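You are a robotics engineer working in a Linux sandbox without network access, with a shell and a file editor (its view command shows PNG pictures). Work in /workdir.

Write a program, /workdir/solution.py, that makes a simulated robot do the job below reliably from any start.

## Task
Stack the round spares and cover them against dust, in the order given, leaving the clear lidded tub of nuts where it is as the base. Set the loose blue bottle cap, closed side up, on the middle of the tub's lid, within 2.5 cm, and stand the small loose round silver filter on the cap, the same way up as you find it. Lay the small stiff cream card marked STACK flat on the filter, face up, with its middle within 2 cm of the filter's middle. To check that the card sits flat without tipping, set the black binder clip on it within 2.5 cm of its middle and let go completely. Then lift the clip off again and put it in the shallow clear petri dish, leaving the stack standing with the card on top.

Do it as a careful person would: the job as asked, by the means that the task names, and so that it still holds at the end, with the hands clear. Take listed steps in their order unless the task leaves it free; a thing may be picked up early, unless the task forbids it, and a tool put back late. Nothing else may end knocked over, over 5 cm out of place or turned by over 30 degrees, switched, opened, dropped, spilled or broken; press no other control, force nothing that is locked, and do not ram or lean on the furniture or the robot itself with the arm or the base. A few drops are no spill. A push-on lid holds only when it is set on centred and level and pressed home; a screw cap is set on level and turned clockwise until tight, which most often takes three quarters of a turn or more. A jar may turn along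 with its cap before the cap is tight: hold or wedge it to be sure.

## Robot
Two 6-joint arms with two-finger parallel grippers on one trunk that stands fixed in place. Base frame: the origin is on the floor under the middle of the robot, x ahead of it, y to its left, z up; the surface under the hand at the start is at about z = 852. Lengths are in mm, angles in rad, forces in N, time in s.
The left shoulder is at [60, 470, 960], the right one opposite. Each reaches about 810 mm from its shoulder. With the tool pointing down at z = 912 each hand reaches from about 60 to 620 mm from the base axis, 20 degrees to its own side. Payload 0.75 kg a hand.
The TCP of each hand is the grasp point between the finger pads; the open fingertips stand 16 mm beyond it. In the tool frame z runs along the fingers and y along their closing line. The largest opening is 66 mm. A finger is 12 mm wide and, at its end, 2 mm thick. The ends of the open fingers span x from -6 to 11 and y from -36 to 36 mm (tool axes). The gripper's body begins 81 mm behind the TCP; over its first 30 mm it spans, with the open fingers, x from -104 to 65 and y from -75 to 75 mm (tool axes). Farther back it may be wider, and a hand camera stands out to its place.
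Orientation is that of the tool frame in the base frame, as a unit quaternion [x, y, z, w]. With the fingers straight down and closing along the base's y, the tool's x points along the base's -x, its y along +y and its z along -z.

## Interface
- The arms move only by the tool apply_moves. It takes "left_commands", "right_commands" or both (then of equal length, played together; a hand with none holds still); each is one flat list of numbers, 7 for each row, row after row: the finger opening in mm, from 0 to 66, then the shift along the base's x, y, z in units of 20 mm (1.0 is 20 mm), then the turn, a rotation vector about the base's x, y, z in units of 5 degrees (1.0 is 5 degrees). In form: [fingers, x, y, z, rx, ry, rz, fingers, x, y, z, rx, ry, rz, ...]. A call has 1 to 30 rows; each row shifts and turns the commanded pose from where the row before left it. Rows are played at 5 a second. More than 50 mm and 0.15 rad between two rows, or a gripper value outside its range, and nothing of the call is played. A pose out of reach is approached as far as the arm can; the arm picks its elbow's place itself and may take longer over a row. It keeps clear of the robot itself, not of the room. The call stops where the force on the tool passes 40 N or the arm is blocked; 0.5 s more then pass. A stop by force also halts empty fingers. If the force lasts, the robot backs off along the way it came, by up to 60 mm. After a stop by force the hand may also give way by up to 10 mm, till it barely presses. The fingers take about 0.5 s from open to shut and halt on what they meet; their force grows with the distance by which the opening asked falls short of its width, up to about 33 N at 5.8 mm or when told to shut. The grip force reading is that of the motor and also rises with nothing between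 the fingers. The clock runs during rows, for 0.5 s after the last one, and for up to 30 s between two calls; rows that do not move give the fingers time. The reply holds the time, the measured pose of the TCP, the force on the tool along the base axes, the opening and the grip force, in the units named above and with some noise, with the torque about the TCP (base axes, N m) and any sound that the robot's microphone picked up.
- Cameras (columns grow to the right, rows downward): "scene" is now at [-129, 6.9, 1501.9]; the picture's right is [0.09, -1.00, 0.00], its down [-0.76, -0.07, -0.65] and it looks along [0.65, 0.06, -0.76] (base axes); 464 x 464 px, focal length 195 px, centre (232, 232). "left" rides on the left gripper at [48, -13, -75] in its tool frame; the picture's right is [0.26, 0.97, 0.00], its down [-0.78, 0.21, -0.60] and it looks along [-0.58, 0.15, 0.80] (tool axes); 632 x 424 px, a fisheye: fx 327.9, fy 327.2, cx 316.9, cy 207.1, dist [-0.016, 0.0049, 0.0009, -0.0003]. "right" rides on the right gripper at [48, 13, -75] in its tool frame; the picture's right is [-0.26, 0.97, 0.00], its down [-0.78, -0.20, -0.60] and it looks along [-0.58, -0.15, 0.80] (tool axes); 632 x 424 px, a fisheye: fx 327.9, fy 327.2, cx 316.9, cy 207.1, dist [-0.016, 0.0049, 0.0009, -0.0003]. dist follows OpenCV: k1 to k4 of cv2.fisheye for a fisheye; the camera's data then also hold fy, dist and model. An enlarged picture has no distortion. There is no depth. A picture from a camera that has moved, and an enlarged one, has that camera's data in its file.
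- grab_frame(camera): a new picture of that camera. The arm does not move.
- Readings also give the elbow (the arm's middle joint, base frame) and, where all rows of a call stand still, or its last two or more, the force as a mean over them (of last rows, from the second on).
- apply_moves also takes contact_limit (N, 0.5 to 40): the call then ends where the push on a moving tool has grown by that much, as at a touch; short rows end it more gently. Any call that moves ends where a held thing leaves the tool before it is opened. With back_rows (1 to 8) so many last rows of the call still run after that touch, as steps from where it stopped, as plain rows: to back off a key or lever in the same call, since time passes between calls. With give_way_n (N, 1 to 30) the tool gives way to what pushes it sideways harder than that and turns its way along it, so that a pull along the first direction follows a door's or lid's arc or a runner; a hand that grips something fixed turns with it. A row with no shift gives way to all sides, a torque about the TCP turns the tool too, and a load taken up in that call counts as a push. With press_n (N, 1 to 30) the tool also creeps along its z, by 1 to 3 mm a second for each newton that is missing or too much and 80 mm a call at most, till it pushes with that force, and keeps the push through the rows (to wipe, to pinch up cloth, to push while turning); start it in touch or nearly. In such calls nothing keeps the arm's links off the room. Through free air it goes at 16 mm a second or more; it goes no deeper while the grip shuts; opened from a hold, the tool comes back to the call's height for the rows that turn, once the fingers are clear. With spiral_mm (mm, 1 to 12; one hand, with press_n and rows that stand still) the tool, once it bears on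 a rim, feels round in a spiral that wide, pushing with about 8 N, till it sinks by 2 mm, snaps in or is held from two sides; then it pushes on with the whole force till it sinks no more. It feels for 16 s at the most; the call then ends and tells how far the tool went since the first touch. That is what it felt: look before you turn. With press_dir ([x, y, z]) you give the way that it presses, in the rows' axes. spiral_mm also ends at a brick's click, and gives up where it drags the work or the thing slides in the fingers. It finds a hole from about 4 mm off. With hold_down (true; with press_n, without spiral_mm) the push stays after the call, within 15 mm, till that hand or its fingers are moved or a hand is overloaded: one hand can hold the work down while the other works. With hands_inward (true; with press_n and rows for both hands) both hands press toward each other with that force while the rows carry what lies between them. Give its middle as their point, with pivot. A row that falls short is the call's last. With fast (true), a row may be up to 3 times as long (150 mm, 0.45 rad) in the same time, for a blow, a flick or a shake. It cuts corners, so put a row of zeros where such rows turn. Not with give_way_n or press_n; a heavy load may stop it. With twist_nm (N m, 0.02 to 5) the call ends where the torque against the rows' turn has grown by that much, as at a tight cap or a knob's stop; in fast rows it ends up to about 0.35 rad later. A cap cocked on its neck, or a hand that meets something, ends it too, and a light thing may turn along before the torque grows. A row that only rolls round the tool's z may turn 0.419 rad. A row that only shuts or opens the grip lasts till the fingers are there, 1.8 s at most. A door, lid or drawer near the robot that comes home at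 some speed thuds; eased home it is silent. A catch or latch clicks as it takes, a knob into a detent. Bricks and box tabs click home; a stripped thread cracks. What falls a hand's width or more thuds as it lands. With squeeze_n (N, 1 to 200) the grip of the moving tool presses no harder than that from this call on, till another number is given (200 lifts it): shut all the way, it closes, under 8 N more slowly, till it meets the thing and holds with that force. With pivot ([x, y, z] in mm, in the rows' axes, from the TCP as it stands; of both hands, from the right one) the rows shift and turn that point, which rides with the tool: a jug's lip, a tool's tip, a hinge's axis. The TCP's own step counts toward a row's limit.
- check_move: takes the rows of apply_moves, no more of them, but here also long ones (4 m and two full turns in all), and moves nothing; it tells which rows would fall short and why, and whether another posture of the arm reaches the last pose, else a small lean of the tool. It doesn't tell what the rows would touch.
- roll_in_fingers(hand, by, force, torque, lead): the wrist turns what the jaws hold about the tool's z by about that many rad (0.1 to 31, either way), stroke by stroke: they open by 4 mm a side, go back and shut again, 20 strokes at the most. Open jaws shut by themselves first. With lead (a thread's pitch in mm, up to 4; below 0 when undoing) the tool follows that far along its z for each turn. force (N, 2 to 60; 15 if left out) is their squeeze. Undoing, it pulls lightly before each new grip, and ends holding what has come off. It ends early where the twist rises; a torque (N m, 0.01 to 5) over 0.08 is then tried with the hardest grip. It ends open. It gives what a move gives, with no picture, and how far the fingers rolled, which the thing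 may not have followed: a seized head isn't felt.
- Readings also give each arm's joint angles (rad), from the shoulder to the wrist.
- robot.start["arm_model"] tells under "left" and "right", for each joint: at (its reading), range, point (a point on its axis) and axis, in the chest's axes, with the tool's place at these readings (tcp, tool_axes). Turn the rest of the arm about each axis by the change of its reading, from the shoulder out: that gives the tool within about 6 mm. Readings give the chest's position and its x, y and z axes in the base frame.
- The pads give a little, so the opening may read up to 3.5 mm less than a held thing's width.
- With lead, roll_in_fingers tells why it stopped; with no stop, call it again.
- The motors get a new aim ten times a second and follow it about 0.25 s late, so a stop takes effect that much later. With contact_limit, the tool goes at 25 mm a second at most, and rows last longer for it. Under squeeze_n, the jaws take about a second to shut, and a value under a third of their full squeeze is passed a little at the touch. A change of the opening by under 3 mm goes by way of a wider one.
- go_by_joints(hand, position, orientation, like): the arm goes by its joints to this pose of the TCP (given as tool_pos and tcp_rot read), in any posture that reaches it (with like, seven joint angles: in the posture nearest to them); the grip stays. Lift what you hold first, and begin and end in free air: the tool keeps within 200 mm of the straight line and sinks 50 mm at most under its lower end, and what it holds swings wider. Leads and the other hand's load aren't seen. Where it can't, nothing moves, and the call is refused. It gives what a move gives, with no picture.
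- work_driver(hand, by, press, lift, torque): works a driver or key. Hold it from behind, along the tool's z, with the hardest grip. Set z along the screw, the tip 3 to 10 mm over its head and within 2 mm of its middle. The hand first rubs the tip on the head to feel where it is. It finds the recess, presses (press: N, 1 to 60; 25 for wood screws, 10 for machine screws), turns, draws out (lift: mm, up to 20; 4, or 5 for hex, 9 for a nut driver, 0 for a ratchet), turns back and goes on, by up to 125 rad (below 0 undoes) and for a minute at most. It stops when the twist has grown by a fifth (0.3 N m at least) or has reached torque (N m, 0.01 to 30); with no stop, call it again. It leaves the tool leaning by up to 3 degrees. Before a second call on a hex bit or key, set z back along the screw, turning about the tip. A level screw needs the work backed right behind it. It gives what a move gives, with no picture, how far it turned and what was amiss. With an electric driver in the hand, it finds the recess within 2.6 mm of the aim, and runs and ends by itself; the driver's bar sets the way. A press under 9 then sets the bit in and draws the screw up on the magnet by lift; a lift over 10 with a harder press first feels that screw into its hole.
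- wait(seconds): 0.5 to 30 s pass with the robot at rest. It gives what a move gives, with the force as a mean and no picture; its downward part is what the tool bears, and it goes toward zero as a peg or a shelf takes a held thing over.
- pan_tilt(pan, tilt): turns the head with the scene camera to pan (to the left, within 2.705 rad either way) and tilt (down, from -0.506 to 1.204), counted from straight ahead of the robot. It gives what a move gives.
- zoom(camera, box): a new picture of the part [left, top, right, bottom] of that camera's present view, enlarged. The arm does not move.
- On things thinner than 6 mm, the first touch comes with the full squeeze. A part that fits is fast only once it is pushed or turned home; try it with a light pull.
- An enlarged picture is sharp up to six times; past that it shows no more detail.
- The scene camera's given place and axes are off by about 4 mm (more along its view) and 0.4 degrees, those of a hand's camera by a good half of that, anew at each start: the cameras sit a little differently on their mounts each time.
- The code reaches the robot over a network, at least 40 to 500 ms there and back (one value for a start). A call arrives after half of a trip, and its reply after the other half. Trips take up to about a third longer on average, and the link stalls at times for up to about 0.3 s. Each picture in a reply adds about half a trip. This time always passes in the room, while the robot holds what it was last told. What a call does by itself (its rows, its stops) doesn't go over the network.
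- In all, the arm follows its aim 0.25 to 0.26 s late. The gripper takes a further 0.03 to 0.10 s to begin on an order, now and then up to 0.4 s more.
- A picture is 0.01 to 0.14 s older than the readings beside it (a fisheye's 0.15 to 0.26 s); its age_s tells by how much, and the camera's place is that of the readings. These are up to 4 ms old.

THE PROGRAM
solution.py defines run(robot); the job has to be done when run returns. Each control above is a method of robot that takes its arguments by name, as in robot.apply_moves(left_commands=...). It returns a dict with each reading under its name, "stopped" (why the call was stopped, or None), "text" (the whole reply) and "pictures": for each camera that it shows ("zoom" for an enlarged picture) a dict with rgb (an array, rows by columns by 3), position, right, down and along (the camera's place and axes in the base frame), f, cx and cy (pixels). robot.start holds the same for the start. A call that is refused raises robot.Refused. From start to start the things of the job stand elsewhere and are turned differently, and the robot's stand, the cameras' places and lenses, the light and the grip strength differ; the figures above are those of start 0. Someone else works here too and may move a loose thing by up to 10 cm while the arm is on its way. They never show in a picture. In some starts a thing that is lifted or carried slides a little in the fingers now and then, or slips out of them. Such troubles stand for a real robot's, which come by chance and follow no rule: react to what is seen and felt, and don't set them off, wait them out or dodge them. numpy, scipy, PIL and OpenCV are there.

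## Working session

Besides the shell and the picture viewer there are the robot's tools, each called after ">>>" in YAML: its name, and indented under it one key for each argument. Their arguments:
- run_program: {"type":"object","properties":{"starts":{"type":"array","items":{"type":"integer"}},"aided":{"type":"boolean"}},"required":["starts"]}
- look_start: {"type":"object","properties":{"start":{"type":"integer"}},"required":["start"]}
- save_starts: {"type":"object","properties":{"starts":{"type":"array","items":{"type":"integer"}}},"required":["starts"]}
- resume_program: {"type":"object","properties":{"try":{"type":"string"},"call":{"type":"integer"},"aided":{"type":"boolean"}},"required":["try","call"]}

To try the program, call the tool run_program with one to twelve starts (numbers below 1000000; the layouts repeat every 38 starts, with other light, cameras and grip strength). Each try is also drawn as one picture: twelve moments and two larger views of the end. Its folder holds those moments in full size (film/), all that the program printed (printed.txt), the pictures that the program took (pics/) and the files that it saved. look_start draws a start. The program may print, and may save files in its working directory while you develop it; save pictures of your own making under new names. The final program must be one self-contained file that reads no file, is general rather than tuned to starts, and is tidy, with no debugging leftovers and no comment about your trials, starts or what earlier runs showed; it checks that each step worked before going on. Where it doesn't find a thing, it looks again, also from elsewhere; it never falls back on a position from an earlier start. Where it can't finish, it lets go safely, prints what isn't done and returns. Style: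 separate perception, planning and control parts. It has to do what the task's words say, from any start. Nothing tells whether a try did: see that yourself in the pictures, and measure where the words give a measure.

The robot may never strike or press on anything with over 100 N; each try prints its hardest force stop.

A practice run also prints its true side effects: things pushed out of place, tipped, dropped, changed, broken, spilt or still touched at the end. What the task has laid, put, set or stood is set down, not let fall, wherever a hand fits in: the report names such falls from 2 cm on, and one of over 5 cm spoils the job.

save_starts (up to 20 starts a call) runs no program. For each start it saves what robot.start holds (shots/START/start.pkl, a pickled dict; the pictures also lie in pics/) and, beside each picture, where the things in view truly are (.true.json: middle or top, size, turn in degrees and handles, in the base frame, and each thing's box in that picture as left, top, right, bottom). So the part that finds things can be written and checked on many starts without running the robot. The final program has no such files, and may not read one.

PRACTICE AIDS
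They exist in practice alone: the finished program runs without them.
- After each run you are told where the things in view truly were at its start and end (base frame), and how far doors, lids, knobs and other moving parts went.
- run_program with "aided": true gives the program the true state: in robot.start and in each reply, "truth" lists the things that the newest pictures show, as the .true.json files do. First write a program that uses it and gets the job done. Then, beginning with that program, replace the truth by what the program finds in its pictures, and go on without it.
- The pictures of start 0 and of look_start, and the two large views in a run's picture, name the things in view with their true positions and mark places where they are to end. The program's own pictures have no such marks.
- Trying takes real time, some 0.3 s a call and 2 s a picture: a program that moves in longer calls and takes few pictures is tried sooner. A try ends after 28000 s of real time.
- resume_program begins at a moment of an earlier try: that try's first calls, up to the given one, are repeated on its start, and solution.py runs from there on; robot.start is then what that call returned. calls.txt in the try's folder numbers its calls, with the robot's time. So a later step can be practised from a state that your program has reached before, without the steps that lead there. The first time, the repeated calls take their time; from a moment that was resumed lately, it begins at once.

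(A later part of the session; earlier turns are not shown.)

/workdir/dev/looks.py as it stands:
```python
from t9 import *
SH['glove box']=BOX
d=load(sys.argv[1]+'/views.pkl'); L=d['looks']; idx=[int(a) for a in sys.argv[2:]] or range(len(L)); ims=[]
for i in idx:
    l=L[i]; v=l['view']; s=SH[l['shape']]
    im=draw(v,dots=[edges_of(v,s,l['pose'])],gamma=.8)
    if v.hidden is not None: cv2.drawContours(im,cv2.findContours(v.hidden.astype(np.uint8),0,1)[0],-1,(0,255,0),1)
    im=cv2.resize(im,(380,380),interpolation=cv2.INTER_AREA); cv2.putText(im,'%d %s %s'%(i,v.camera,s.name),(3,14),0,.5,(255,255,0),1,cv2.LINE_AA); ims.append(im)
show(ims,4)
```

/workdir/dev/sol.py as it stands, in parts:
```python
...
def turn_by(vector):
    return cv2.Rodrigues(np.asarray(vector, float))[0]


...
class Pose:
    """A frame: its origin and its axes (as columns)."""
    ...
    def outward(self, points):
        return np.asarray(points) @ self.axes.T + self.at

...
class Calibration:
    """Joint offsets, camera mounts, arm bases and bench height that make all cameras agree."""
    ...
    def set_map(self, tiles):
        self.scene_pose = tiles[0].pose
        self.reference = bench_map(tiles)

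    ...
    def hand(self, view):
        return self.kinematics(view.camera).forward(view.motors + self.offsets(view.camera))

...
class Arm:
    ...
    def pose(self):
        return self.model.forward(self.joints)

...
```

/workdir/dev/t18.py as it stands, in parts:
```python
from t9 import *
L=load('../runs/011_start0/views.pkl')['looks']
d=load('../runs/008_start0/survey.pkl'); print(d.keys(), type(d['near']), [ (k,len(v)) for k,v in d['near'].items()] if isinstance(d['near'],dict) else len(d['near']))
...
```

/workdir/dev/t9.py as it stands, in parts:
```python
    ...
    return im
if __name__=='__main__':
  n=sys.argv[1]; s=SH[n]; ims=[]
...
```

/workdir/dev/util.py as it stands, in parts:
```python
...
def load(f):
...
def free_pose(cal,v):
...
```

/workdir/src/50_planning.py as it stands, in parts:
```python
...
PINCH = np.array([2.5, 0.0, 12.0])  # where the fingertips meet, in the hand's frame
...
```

View /workdir/view/b.png

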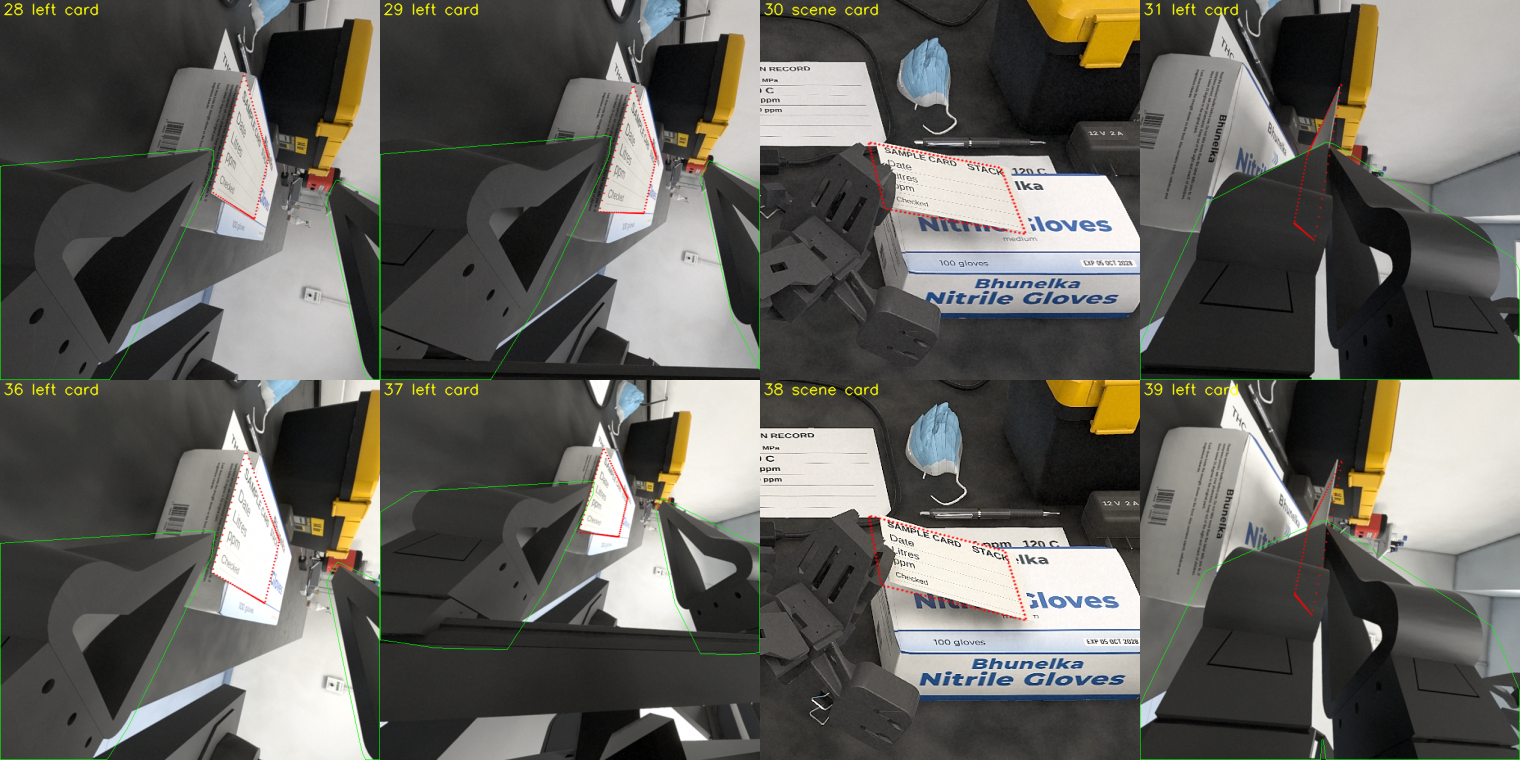

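View /workdir/view/a.png

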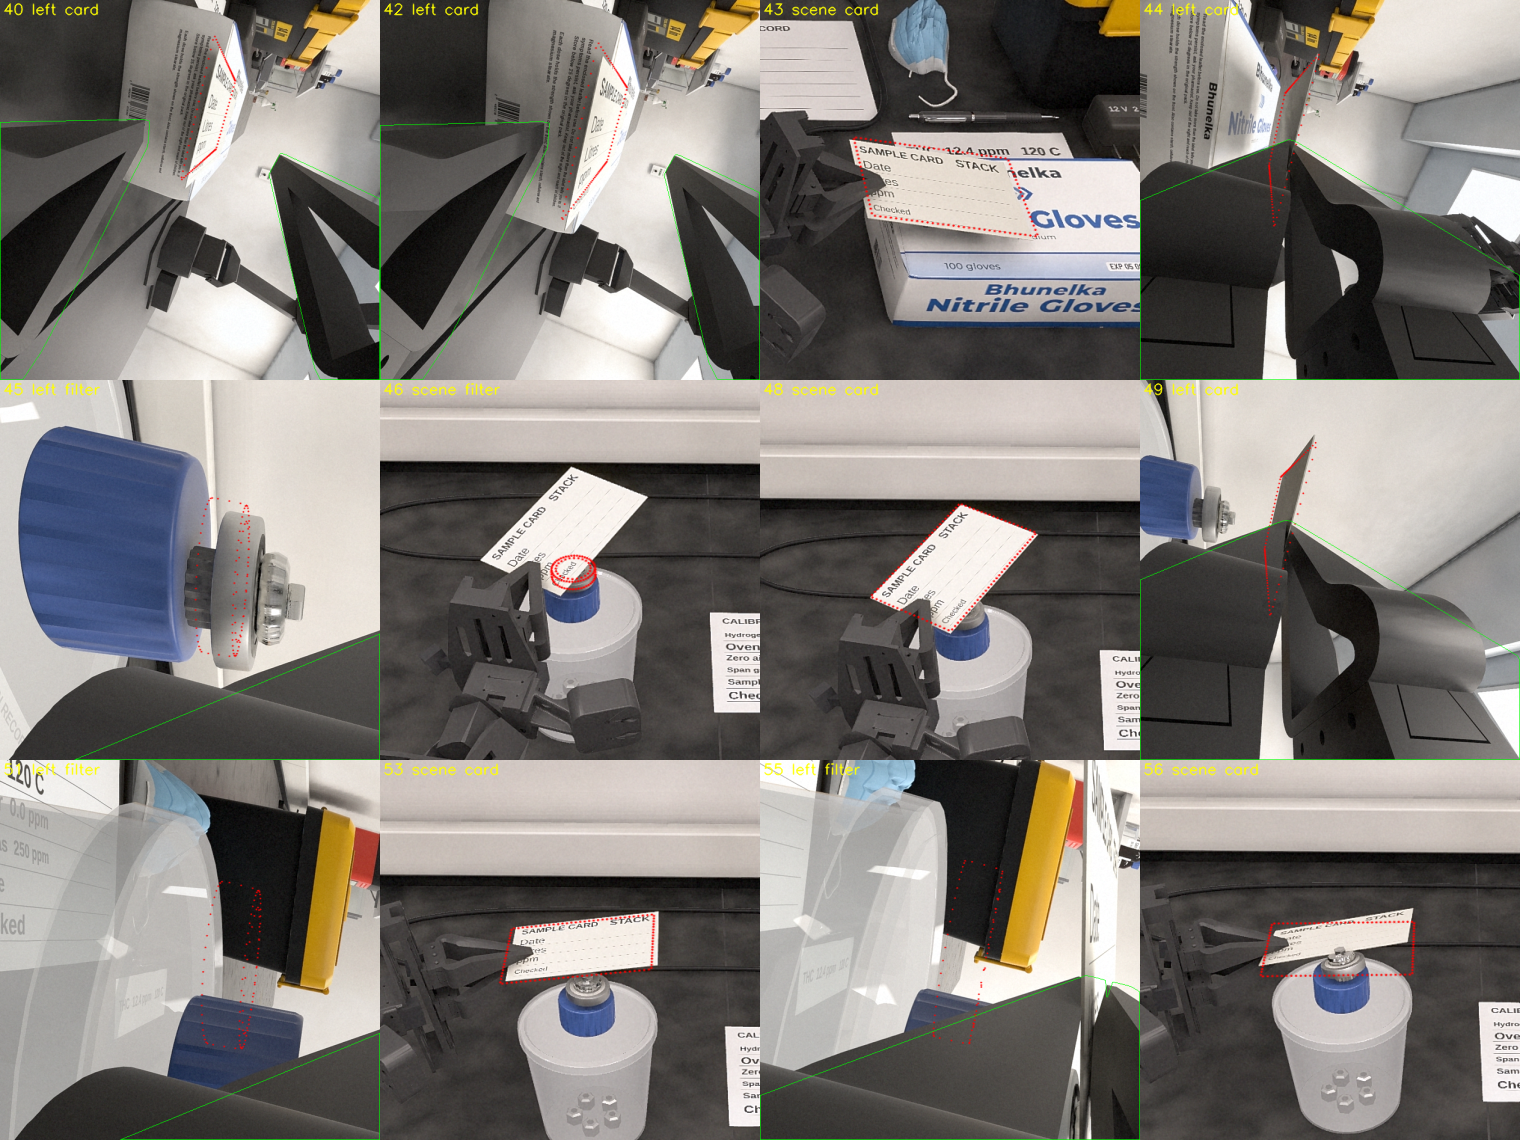

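```bash
cd /workdir && for s in 7 21 53; do echo "=== $s"; cat runs/012_start$s/log.txt | sed 's/np.float64//g' | cut -c1-200 | awk '/DONE filter/{f=1} f' | head -64; done
```

```text
=== 7
[105 t196 v23] DONE filter cap
[106 t196 v24] locate clip 0.28 [ 0.87 -0.22  0.  ]
[107 t196 v24] search clip scene [((0.28), [762.0, -126.0, 852.0]), ((0.27), [761.0, -106.0, 852.0]), ((0.24), [628.0, -331.0, 852.0])]
[116 t196 v24] search clip scene [((0.31), [672.0, 102.0, 974.0]), ((0.3), [764.0, -107.0, 852.0]), ((0.28), [762.0, -126.0, 852.0])]
[122 t214 v24] search clip right [((0.53), [579.0, -225.0, 852.0]), ((0.23), [448.0, -178.0, 852.0]), ((0.23), [539.0, -244.0, 918.0])]
[122 t214 v24] ready clip None
[122 t214 v24] relay right 11.56 [ 468.99 -136.71  852.16] 183
[125 t225 v25] close clip 0.69 [ 1.64  0.9  -0.53] 0.87
[132 t235 v25] settle 1.50
[133 t235 v26] close clip 0.74 [ 0.31  0.06 -0.15] 0.09
[134 t237 v26] eased [ 1.43 -1.14  2.49]
[135 t239 v26] width 25.70
[138 t247 v27] held clip 0.17 [-0.88 -0.75  0.14] [0.23 0.82 1.41] 25.70
[140 t251 v28] held clip 0.12 [-1.9  -0.1   1.91] [0.22 0.4  0.22] 25.70
[144 t257 v28] settle 0.20
[145 t257 v29] held clip 0.13 [-2.33  0.42  0.62] [ 0.06 -3.04  0.05] 25.70
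[146 t259 v29] eased [0.05 0.28 2.03]
[147 t259 v30] TRUE down ('clip', ([468.0, -129.0, 864.0], 59.0, 3, [857.0, 871.0])) ('card', ([469.0, -255.0, 918.0], -90.0, 0, [918.0, 918.0]))
[151 t268 v31] locate clip 0.18 [-2.99  2.19  0.  ]
[152 t268 v31] search clip scene [((0.6), [467.0, -132.0, 852.0]), ((0.27), [627.0, -325.0, 852.0]), ((0.25), [539.0, -281.0, 919.0])]
[152 t268 v31] ready clip 3.74
[153 t268 v32] locate card 0.80 [-0.56  0.11  0.  ]
[154 t268 v33] locate filter 0.69 [-0.16 -0.05  0.  ]
[155 t268 v34] locate glove box 0.34 [-0.49  0.21  0.  ]
[155 t268 v34] plan card 4.15
[158 t280 v35] close card 0.25 [-0.23 -0.41  0.84] -0.05
[159 t280 v36] close by scene 0.14
[159 t280 v36] MISHAP the card is not where it was
[160 t280 v37] TRUE mishap ('card', ([486.0, -350.0, 918.0], -90.0, 0, [918.0, 918.0])) ('filter', ([616.0, 86.0, 1011.0], 62.0, 0, [1000.0, 1022.0]))
[162 t287 v38] locate card 0.16 [ 0.59 -1.07  0.  ]
[163 t287 v38] search card scene [((0.65), [484.0, -352.0, 918.0]), ((0.43), [747.0, -109.0, 852.0]), ((0.43), [527.0, -278.0, 852.0])]
[164 t287 v39] locate filter 0.70 [0.14 0.01 0.  ]
[165 t287 v40] locate glove box 0.32 [0.16 0.05 0.  ]
[165 t287 v40] plan card None
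[169 t306 v40] pressed [ 0.46 -2.19  0.51] [  0.02 100.85   0.  ]
[170 t312 v40] dragged [ 3.77 93.64  1.28]
[174 t327 v41] locate card 0.02 [ 1.45 -0.47  0.  ]
[175 t327 v41] search card scene [((0.61), [485.0, -327.0, 918.0]), ((0.47), [721.0, -84.0, 852.0]), ((0.46), [700.0, -84.0, 852.0])]
[176 t327 v42] locate filter 0.69 [-0.04 -0.    0.  ]
[177 t327 v43] locate glove box 0.38 [ 0.4  -1.29  0.  ]
[177 t327 v43] plan card None
[181 t346 v43] pressed [-4.26  2.07  1.37] [-0.24 74.99  0.  ]
[182 t351 v43] dragged [-5.38 75.88  2.4 ]
[186 t365 v44] locate card 0.02 [ 0.37 -0.09  0.  ]
[187 t365 v44] search card scene [((0.63), [484.0, -310.0, 918.0]), ((0.46), [484.0, -277.0, 918.0]), ((0.43), [556.0, -301.0, 852.0])]
[188 t365 v45] locate filter 0.68 [ 0.04 -0.    0.  ]
[189 t365 v46] locate glove box 0.39 [-0.16  0.02  0.  ]
[189 t365 v46] plan card None
[193 t383 v46] pressed [-3.   -1.32  1.39] [-0.2 57.9  0. ]
[194 t387 v46] dragged [-4.29 55.1   2.28]
[198 t400 v47] locate card 0.04 [ 0.5  -0.38  0.  ]
[199 t400 v47] search card scene [((0.66), [484.0, -297.0, 918.0]), ((0.47), [557.0, -301.0, 852.0]), ((0.46), [484.0, -277.0, 918.0])]
[200 t400 v48] locate filter 0.67 [-0.01  0.    0.  ]
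[201 t400 v49] locate glove box 0.41 [-0.24  0.11  0.  ]
[201 t400 v49] plan card None
[205 t418 v49] pressed [-2.43  1.33  1.61] [-0.25 45.14  0.  ]
[206 t421 v49] dragged [-3.32 46.12  2.32]
[210 t435 v50] locate card 0.05 [0.22 0.93 0.  ]
[211 t435 v50] search card scene [((0.64), [484.0, -289.0, 918.0]), ((0.47), [700.0, -84.0, 852.0]), ((0.46), [722.0, -84.0, 852.0])]
[212 t435 v51] locate filter 0.68 [ 0.01 -0.    0.  ]
[213 t435 v52] locate glove box 0.39 [-0.08  0.19  0.  ]
[213 t435 v52] plan card None
[217 t453 v52] pressed [-2.48  0.93  1.41] [-0.2  36.98  0.  ]
[218 t456 v52] dragged [-3.05 36.11  2.24]
=== 21
[108 t208 v23] DONE filter cap
[109 t208 v24] locate clip 0.44 [ 0.6  -0.73  0.  ]
[109 t208 v24] ready clip None
[109 t208 v24] relay right 10.97 [501.94 -49.1  852.  ] 206
[112 t216 v25] close clip 0.37 [-0.27 -1.47  0.07] -1.86
[116 t223 v25] settle 0.93
[117 t223 v26] close clip 0.30 [-0.16  1.6   2.9 ] -2.10
[118 t226 v26] eased [ 0.86 -0.2   6.46]
[119 t228 v26] width 25.20
[121 t233 v26] MISHAP the right arm was stopped: stopped in row 7 (right hand): the force on the tool passed its limit at 40 N (the readings are from after the stop); the commanded pose is now the mea
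[122 t233 v27] TRUE mishap ('clip', ([605.0, -263.0, 858.0], -163.0, 0, [852.0, 864.0])) ('card', ([420.0, -205.0, 918.0], -90.0, 0, [918.0, 918.0]))
[123 t233 v28] held clip 0.08 [ 0.3  -0.49  0.83] [ 0.09 -0.61  0.03] 4.80
[125 t238 v28] search clip scene [((0.32), [716.0, -74.0, 852.0]), ((0.31), [607.0, -265.0, 852.0]), ((0.3), [569.0, -248.0, 852.0])]
[134 t238 v28] search clip scene [((0.34), [723.0, 97.0, 974.0]), ((0.31), [720.0, 89.0, 974.0]), ((0.29), [720.0, -74.0, 852.0])]
[140 t256 v28] search clip right [((0.24), [427.0, -154.0, 918.0]), ((0.23), [519.0, -232.0, 918.0]), ((0.22), [518.0, -232.0, 918.0])]
[146 t268 v28] search clip right [((0.29), [670.0, -13.0, 852.0]), ((0.2), [720.0, -127.0, 852.0]), ((0.18), [714.0, -111.0, 852.0])]
[152 t276 v28] search clip right [((0.27), [370.0, -167.0, 918.0]), ((0.19), [374.0, -167.0, 918.0]), ((0.18), [386.0, -168.0, 918.0])]
[158 t285 v28] search clip left [((0.23), [626.0, -12.0, 852.0]), ((0.23), [726.0, 28.0, 852.0]), ((0.23), [627.0, -9.0, 852.0])]
[164 t293 v28] search clip left [((0.19), [260.0, 80.0, 852.0]), ((0.17), [252.0, 86.0, 852.0]), ((0.16), [251.0, 171.0, 852.0])]
[170 t301 v28] search clip left [((0.1), [583.0, 296.0, 852.0]), ((0.09), [539.0, 315.0, 852.0]), ((0.08), [588.0, 304.0, 852.0])]
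[170 t301 v28] ready clip None
[170 t301 v28] TROUBLE no hand can get at the clip
[170 t301 v28] cpu 59.34
=== 53
[103 t220 v23] DONE filter cap
[104 t220 v24] locate clip 0.39 [ 0.1  -0.13  0.  ]
[104 t220 v24] ready clip None
[104 t220 v24] relay right 9.05 [407.91 -82.82 852.14] 200
[107 t228 v25] close clip 0.74 [-0.63  1.67 -0.25] 0.12
[111 t236 v25] settle 1.35
[112 t236 v26] close clip 0.74 [-0.05  0.21  0.61] 0.18
[113 t239 v26] eased [0.76 0.07 2.35]
[114 t241 v26] width 25.40
[117 t250 v27] held clip 0.71 [0.06 0.13 2.25] [ 0.76 -0.72  0.17] 25.40
[120 t260 v28] held clip 0.64 [ 0.28 -0.52 -1.2 ] [ 0.18 -0.98  0.24] 25.40
[122 t264 v28] settle 0.92
[123 t264 v29] held clip 0.69 [-0.24  0.29 -0.13] [-0.14 -0.23  0.06] 25.40
[124 t266 v29] eased [0.55 0.3  0.17]
[125 t266 v30] TRUE down ('clip', ([406.0, -89.0, 858.0], 61.0, 2, [851.0, 865.0])) ('card', ([420.0, -205.0, 918.0], -90.0, 0, [918.0, 918.0]))
[129 t277 v31] locate clip 0.68 [-0.71  0.06  0.  ]
[129 t277 v31] ready clip 5.26
[130 t277 v32] locate card 0.79 [-0.17 -0.02  0.  ]
[131 t277 v33] locate filter 0.66 [-0.1 -0.   0. ]
[132 t277 v34] locate glove box 0.32 [-0.02  0.36  0.  ]
[132 t277 v34] plan card 3.26
[135 t288 v35] close card 0.46 [-0.26 -1.04 -0.52] 0.33
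[137 t293 v35] settle 1.05
[138 t293 v36] close card 0.58 [ 0.13 -5.1  -2.46] 0.55
[139 t298 v36] eased [-0.4  -1.21  3.03]
[140 t302 v36] width 0.00
[143 t307 v37] held card 0.53 [ 2.05 -0.17  0.85] [-0.57 -2.4  -0.51] 0.00
[146 t313 v39] close filter 0.53 [-3.76 -0.12  1.77] 0.00
[147 t313 v40] held card 0.67 [-1.92 -0.5  -0.43] [0.24 0.15 0.09] 0.00
[151 t320 v41] settle 0.52
[152 t320 v42] close filter 0.55 [-6.69  1.6   1.77] 0.00
[153 t320 v43] held card 0.61 [ 0.57  0.63 -1.23] [0.8  1.65 1.28] 0.00
[155 t325 v44] eased [-0.02  0.5   0.  ]
[156 t325 v45] TRUE down ('card', ([671.0, 95.0, 1024.0], -51.0, 1, [1022.0, 1025.0])) ('filter', ([675.0, 94.0, 1011.0], -120.0, 0, [1000.0, 1022.0]))
[160 t337 v46] TRUE parked ('card', ([671.0, 96.0, 1023.0], -51.0, 0, [1022.0, 1023.0])) ('filter', ([675.0, 94.0, 1011.0], -120.0, 0, [1000.0, 1022.0]))
[161 t337 v47] locate card 0.75 [-4.18  1.67  0.  ]
[161 t337 v47] DONE card filter
[162 t337 v48] locate clip 0.62 [ 0.12 -0.08  0.  ]
[163 t337 v49] locate card 0.71 [-0.16 -0.02  0.  ]
[163 t337 v49] plan clip 5.26
[166 t346 v50] close clip 0.62 [-0.78  0.52 -0.38] 2.30
[168 t351 v50] settle 0.82
[169 t351 v51] close clip 0.53 [-1.31  1.07  0.18] -1.17
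[170 t356 v51] eased [ 0.43 -0.42  0.03]
[171 t358 v51] width 25.20
[174 t364 v52] held clip 0.47 [-0.02  0.22 -0.45] [0.86 0.18 0.54] 25.20
[176 t371 v53] close card 0.78 [-1.24  1.    1.15] -0.15
[177 t371 v54] held clip 0.57 [-0.5   0.75  0.91] [-0.05 -1.99 -0.88] 25.20
[183 t384 v54] settle 0.87
[184 t384 v55] close card 0.54 [-1.11  0.64  1.54] -0.22
[185 t384 v56] held clip 0.64 [ 0.22 -0.38  0.66] [0.36 0.24 0.18] 25.20
[186 t388 v56] eased [ 0.12 -0.17  2.12]
[187 t388 v57] TRUE down ('clip', ([682.0, 89.0, 1029.0], 54.0, 2, [1022.0, 1036.0])) ('card', ([670.0, 96.0, 1023.0], -51.0, 2, [1021.0, 1025.0]))
[191 t400 v58] TRUE parked ('clip', ([684.0, 87.0, 1029.0], 52.0, 0, [1022.0, 1035.0])) ('card', ([673.0, 95.0, 1023.0], -52.0, 0, [1022.0, 1023.0]))
[192 t400 v59] locate clip 0.61 [ 4.73 -3.48  0.  ]
[192 t400 v59] DONE clip card
[193 t400 v60] locate clip 0.70 [-0.08 -0.04  0.  ]
[194 t400 v61] locate dish 0.50 [0.1  0.12 0.  ]
[194 t400 v61] plan clip 4.58
[196 t407 v62] close clip 0.59 [-2.05  0.79  2.25] -3.08
[202 t420 v62] settle 0.85
[203 t420 v63] close clip 0.56 [ 0.33  0.04 -0.16] -0.58
[204 t424 v63] eased [-0.11  0.05  1.25]
[205 t427 v63] width 0.40
```

```bash
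cd /workdir && for s in 53 0; do echo "=== $s"; cat runs/012_start$s/log.txt | sed 's/np.float64//g' | cut -c1-220 | awk '/DONE clip card/{f=1} f' | head -24; done; cd dev;  python3 looks.py ../runs/012_start53 54 55 56 57 62 63 64 65 && cp ../view/a.png ../view/b.png; python3 looks.py ../runs/012_start21 24 25 26 27
```

```text
=== 53
[192 t400 v59] DONE clip card
[193 t400 v60] locate clip 0.70 [-0.08 -0.04  0.  ]
[194 t400 v61] locate dish 0.50 [0.1  0.12 0.  ]
[194 t400 v61] plan clip 4.58
[196 t407 v62] close clip 0.59 [-2.05  0.79  2.25] -3.08
[202 t420 v62] settle 0.85
[203 t420 v63] close clip 0.56 [ 0.33  0.04 -0.16] -0.58
[204 t424 v63] eased [-0.11  0.05  1.25]
[205 t427 v63] width 0.40
[207 t433 v63] MISHAP the fingers did not close on the clip
[208 t433 v64] TRUE mishap ('clip', ([695.0, 91.0, 1029.0], 36.0, 1, [1022.0, 1035.0])) ('card', ([674.0, 96.0, 1023.0], -60.0, 1, [1021.0, 1024.0]))
[210 t438 v65] locate clip 0.41 [7.15 0.55 0.  ]
[211 t438 v66] locate dish 0.46 [-0.03 -0.11  0.  ]
[211 t438 v66] plan clip 6.21
[213 t444 v67] close clip 0.20 [1.06 0.08 0.69] 2.78
[214 t444 v68] close by scene 0.39
[214 t444 v68] MISHAP the clip is not where it was
[215 t444 v69] TRUE mishap ('clip', ([695.0, 91.0, 1029.0], 36.0, 1, [1022.0, 1035.0])) ('card', ([674.0, 96.0, 1023.0], -60.0, 1, [1021.0, 1024.0]))
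[217 t450 v70] locate clip 0.38 [ 0.19 -0.12  0.  ]
[218 t450 v70] search clip scene [((0.41), [696.0, 99.0, 1023.0]), ((0.35), [665.0, 156.0, 1023.0]), ((0.33), [695.0, 106.0, 1023.0])]
[219 t450 v71] locate dish 0.46 [0.09 0.18 0.  ]
[219 t450 v71] plan clip 7.85
[219 t450 v71] relay left 11.66 [706.51 216.4  852.14] 200
[221 t458 v72] close clip 0.52 [-1.01  0.22  1.23] -4.28
=== 0
[161 t324 v52] DONE clip card
[162 t324 v53] locate clip 0.70 [ 0.07 -0.02  0.  ]
[163 t324 v54] locate dish 0.55 [ 0.05 -0.25  0.  ]
[163 t324 v54] plan clip 2.34
[165 t331 v55] close clip 0.54 [-2.4   1.21  1.74] -3.00
[167 t335 v55] settle 0.53
[168 t335 v56] close clip 0.52 [ 1.48 -0.39 -1.02] -0.23
[169 t339 v56] eased [-1.38 -0.07  0.69]
[170 t341 v56] width 25.30
[173 t346 v57] held clip 0.61 [-1.41  1.22  0.51] [ 0.17 -1.37  0.35] 25.30
[174 t348 v57] MISHAP the left arm was stopped: stopped in row 6 (left hand): the held thing left the tool; the commanded pose is now the measured one
[175 t348 v58] TRUE mishap ('clip', ([585.0, -16.0, 861.0], -4.0, 154, [846.0, 876.0])) ('card', ([536.0, 31.0, 852.0], 12.0, 180, [852.0, 852.0]))
[176 t348 v59] held clip 0.00 [ 0.06 -0.01  0.4 ] [ 0.03  0.03 -0.12] 2.30
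[178 t353 v59] search clip scene [((0.32), [558.0, 131.0, 1022.0]), ((0.31), [540.0, 132.0, 1022.0]), ((0.3), [774.0, 214.0, 852.0])]
[187 t353 v59] search clip scene [((0.34), [558.0, 131.0, 1022.0]), ((0.33), [638.0, 154.0, 974.0]), ((0.33), [715.0, -68.0, 852.0])]
[193 t374 v59] search clip left [((0.43), [614.0, 123.0, 974.0]), ((0.37), [565.0, 148.0, 1022.0]), ((0.34), [613.0, 119.0, 974.0])]
[194 t374 v60] locate dish 0.53 [-0.08  0.16  0.  ]
[194 t374 v60] plan clip None
[194 t374 v60] TROUBLE no hand can get at the clip
[194 t374 v60] cpu 53.05
```

View /workdir/view/b.png

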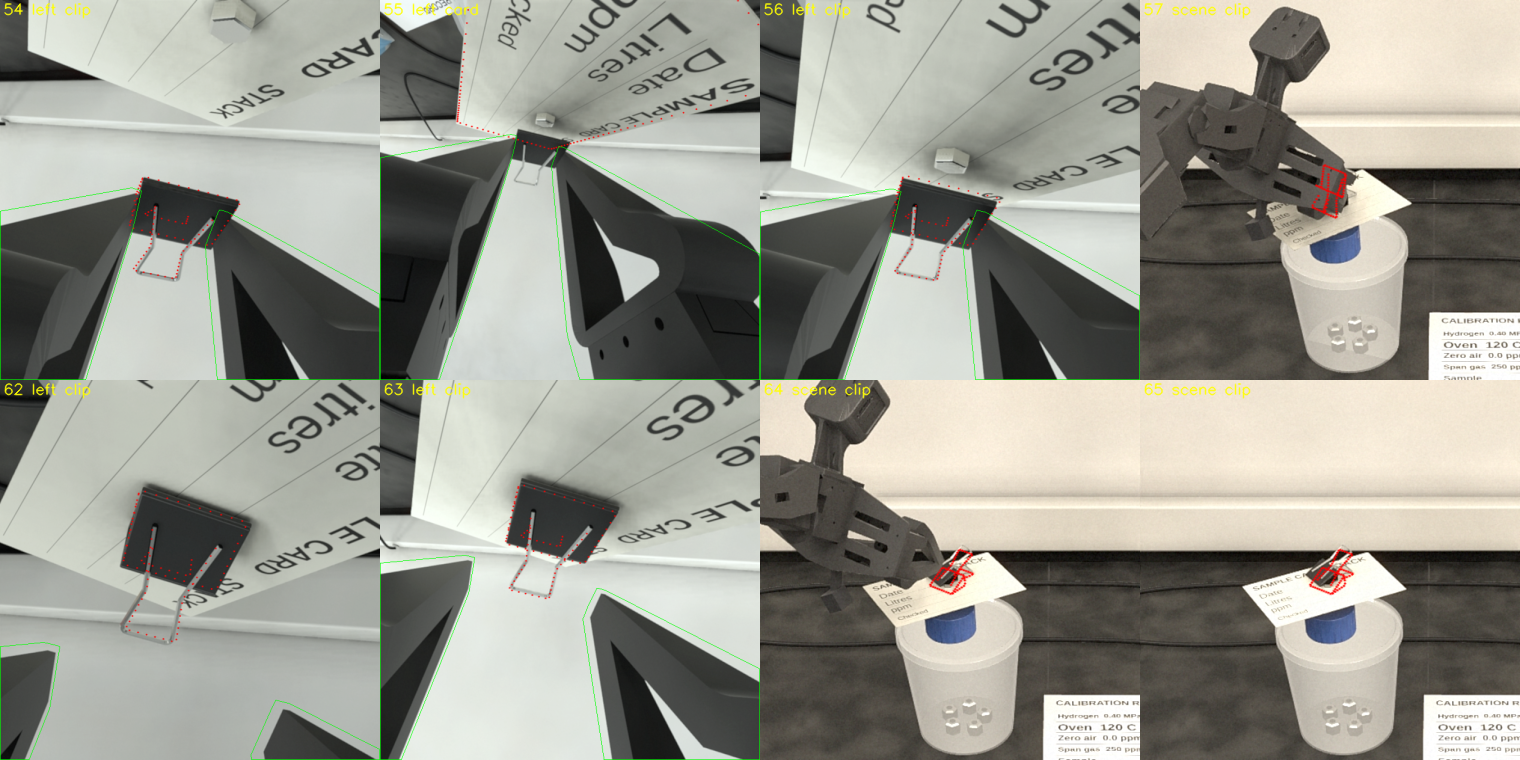

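View /workdir/view/a.png

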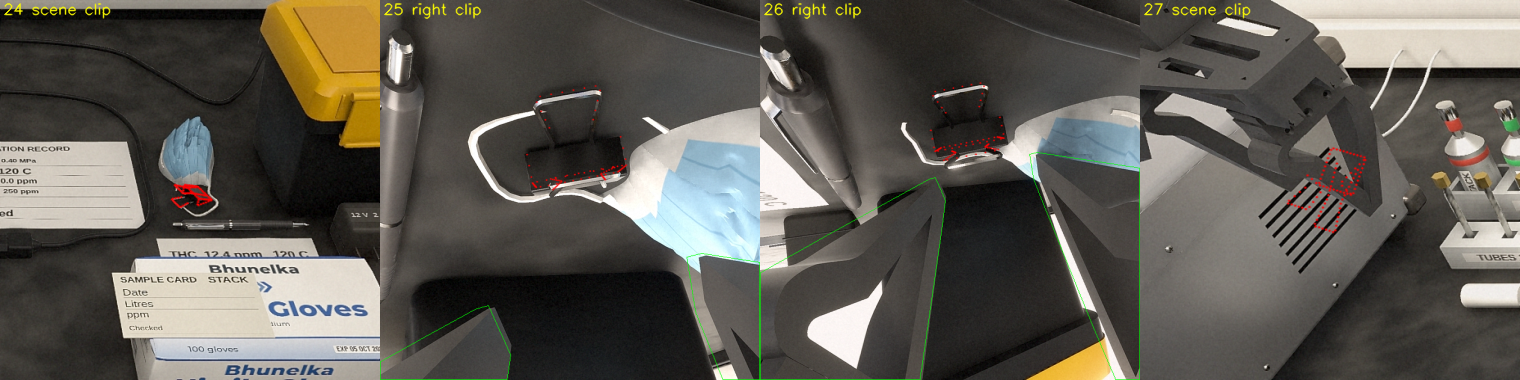

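```bash
cd /workdir/dev && cat > t22.py <<'E'
from t9 import *
def cal_of(d):
    c=Calibration(d['mounts']); c.errors=d['errors']; e=c.errors[30:36]
    p=d['survey'][0].pose; raw=Pose(p.at-e[:3],turn_by(-e[3:])@p.axes)
    c.set_map([replace(v,pose=raw) for v in d['survey']]); return c
if __name__=='__main__':
  for run in sys.argv[1:]:
    d=load(run+'/views.pkl'); c=cal_of(d); print(run,np.degrees(c.errors[:6]),c.errors[6:9],c.errors[12:15])
    for i,l in enumerate(d['looks']):
        v=l['view']
        if v.camera!='left' or l['shape']!='card': continue
        r=free_pose(c,v)
        if r is None: print(i,'none'); continue
        ch,n,sd=r; h=c.hand(v); tip=h.outward(PINCH); dtip=ch[:3]+np.cross(ch[3:],tip-v.pose.at)
        print(i,'tilt %.0f'%np.degrees(np.arccos(-h.axes[2,2])),tip.round(),'n',n,'dtip',dtip,'rot',np.degrees(ch[3:]),'sd',sd[:3])
E
python3 t22.py ../runs/012_start{0,1,2,9,12,53,7}; cat ../runs/012_start0/printed.txt | tail; sed -n 168,178p ../runs/012_start0/calls.txt | cut -c1-250; cat ../shots/0/pics/*scene*.true.json 2>/dev/null | head -0; ls ../shots | head -50
```

```text
../runs/012_start0 [ 0.51  0.    0.05 -2.14 -1.16 -1.77] [1.94 0.66 0.79] [-4.69 -0.48 -1.41]
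28 none
29 none
31 none
34 none
37 none
46 tilt 49 [ 609.  136. 1073.] n 57 dtip [-2.1  -3.01  0.71] rot [ 0.28 -0.06  0.33] sd [0.91 0.62 0.9 ]
48 none
../runs/012_start1 [ 1.56  0.33 -0.63 -4.82  0.2  -0.07] [ 3.14 -3.59 -1.53] [-1.95 -3.05 -1.88]
28 tilt 76 [ 393. -186.  953.] n 31 dtip [3.57 8.21 8.03] rot [1.19 0.31 0.06] sd [2.02 1.76 2.24]
29 none
31 none
../runs/012_start2 [-0.37  0.14 -0.11  1.5   0.39 -1.01] [ 3.93 -3.2  -4.61] [ 1.44  3.01 -0.77]
36 tilt 73 [ 392. -138.  952.] n 58 dtip [-1.16  0.47  2.11] rot [ 0.47 -0.54  0.24] sd [0.6  0.21 0.45]
37 tilt 73 [ 419. -155.  946.] n 27 dtip [-5.36  1.04  4.11] rot [ 1.04 -1.15  1.  ] sd [0.71 0.58 0.99]
39 none
../runs/012_start9 [ 0.12  0.26 -0.88  0.41  1.44  3.12] [-0.9   2.39 -0.06] [-4.7  -0.32 -2.63]
28 none
29 none
31 none
34 none
37 none
../runs/012_start12 [ 1.17  0.68 -0.73 -4.29  0.58  3.47] [-3.27 -1.91  6.45] [-0.95 -2.03  0.26]
40 none
42 none
44 none
49 none
54 none
57 none
../runs/012_start53 [-1.32 -0.17 -0.06  3.34  1.14  4.55] [ 0.66 -1.06 -0.79] [ 3.33  7.18 -1.39]
35 tilt 76 [ 399. -128.  948.] n 29 dtip [-6.73 -3.85 -2.96] rot [-0.67 -0.79  1.13] sd [1.44 0.75 0.98]
36 none
38 none
41 none
44 none
53 none
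55 tilt 52 [ 682.   97. 1043.] n 39 dtip [ 2.21 -3.57 -0.68] rot [ 0.3   0.03 -0.11] sd [0.99 0.87 1.54]
../runs/012_start7 [-0.2  -0.22 -0.18  1.35  0.14 -0.67] [ 1.39  0.6  -5.33] [ 0.75 -2.03 -3.36]
35 none
56 tilt 75 [ 363. -187.  942.] n 56 dtip [2.92 0.63 0.15] rot [-0.23  0.11 -0.73] sd [0.86 0.84 1.03]
the left arm was stopped: stopped in row 6 (left hand): the held thing left the tool; the commanded pose is now the measured one; trying again
TROUBLE no hand can get at the clip
168 335.2 s zoom
169 338.8 s apply_moves
170 340.8 s apply_moves
171 343.4 s apply_moves
172 345.6 s apply_moves
173 345.9 s zoom
174 348.2 s apply_moves
175 348.5 s zoom
176 348.9 s zoom
177 352.6 s apply_moves
178 352.9 s zoom
0
1
10
11
12
13
14
16
17
18
19
2
20
21
23
25
26
27
28
29
3
30
31
33
34
35
37
38
4
5
53
6
7
8
9
```

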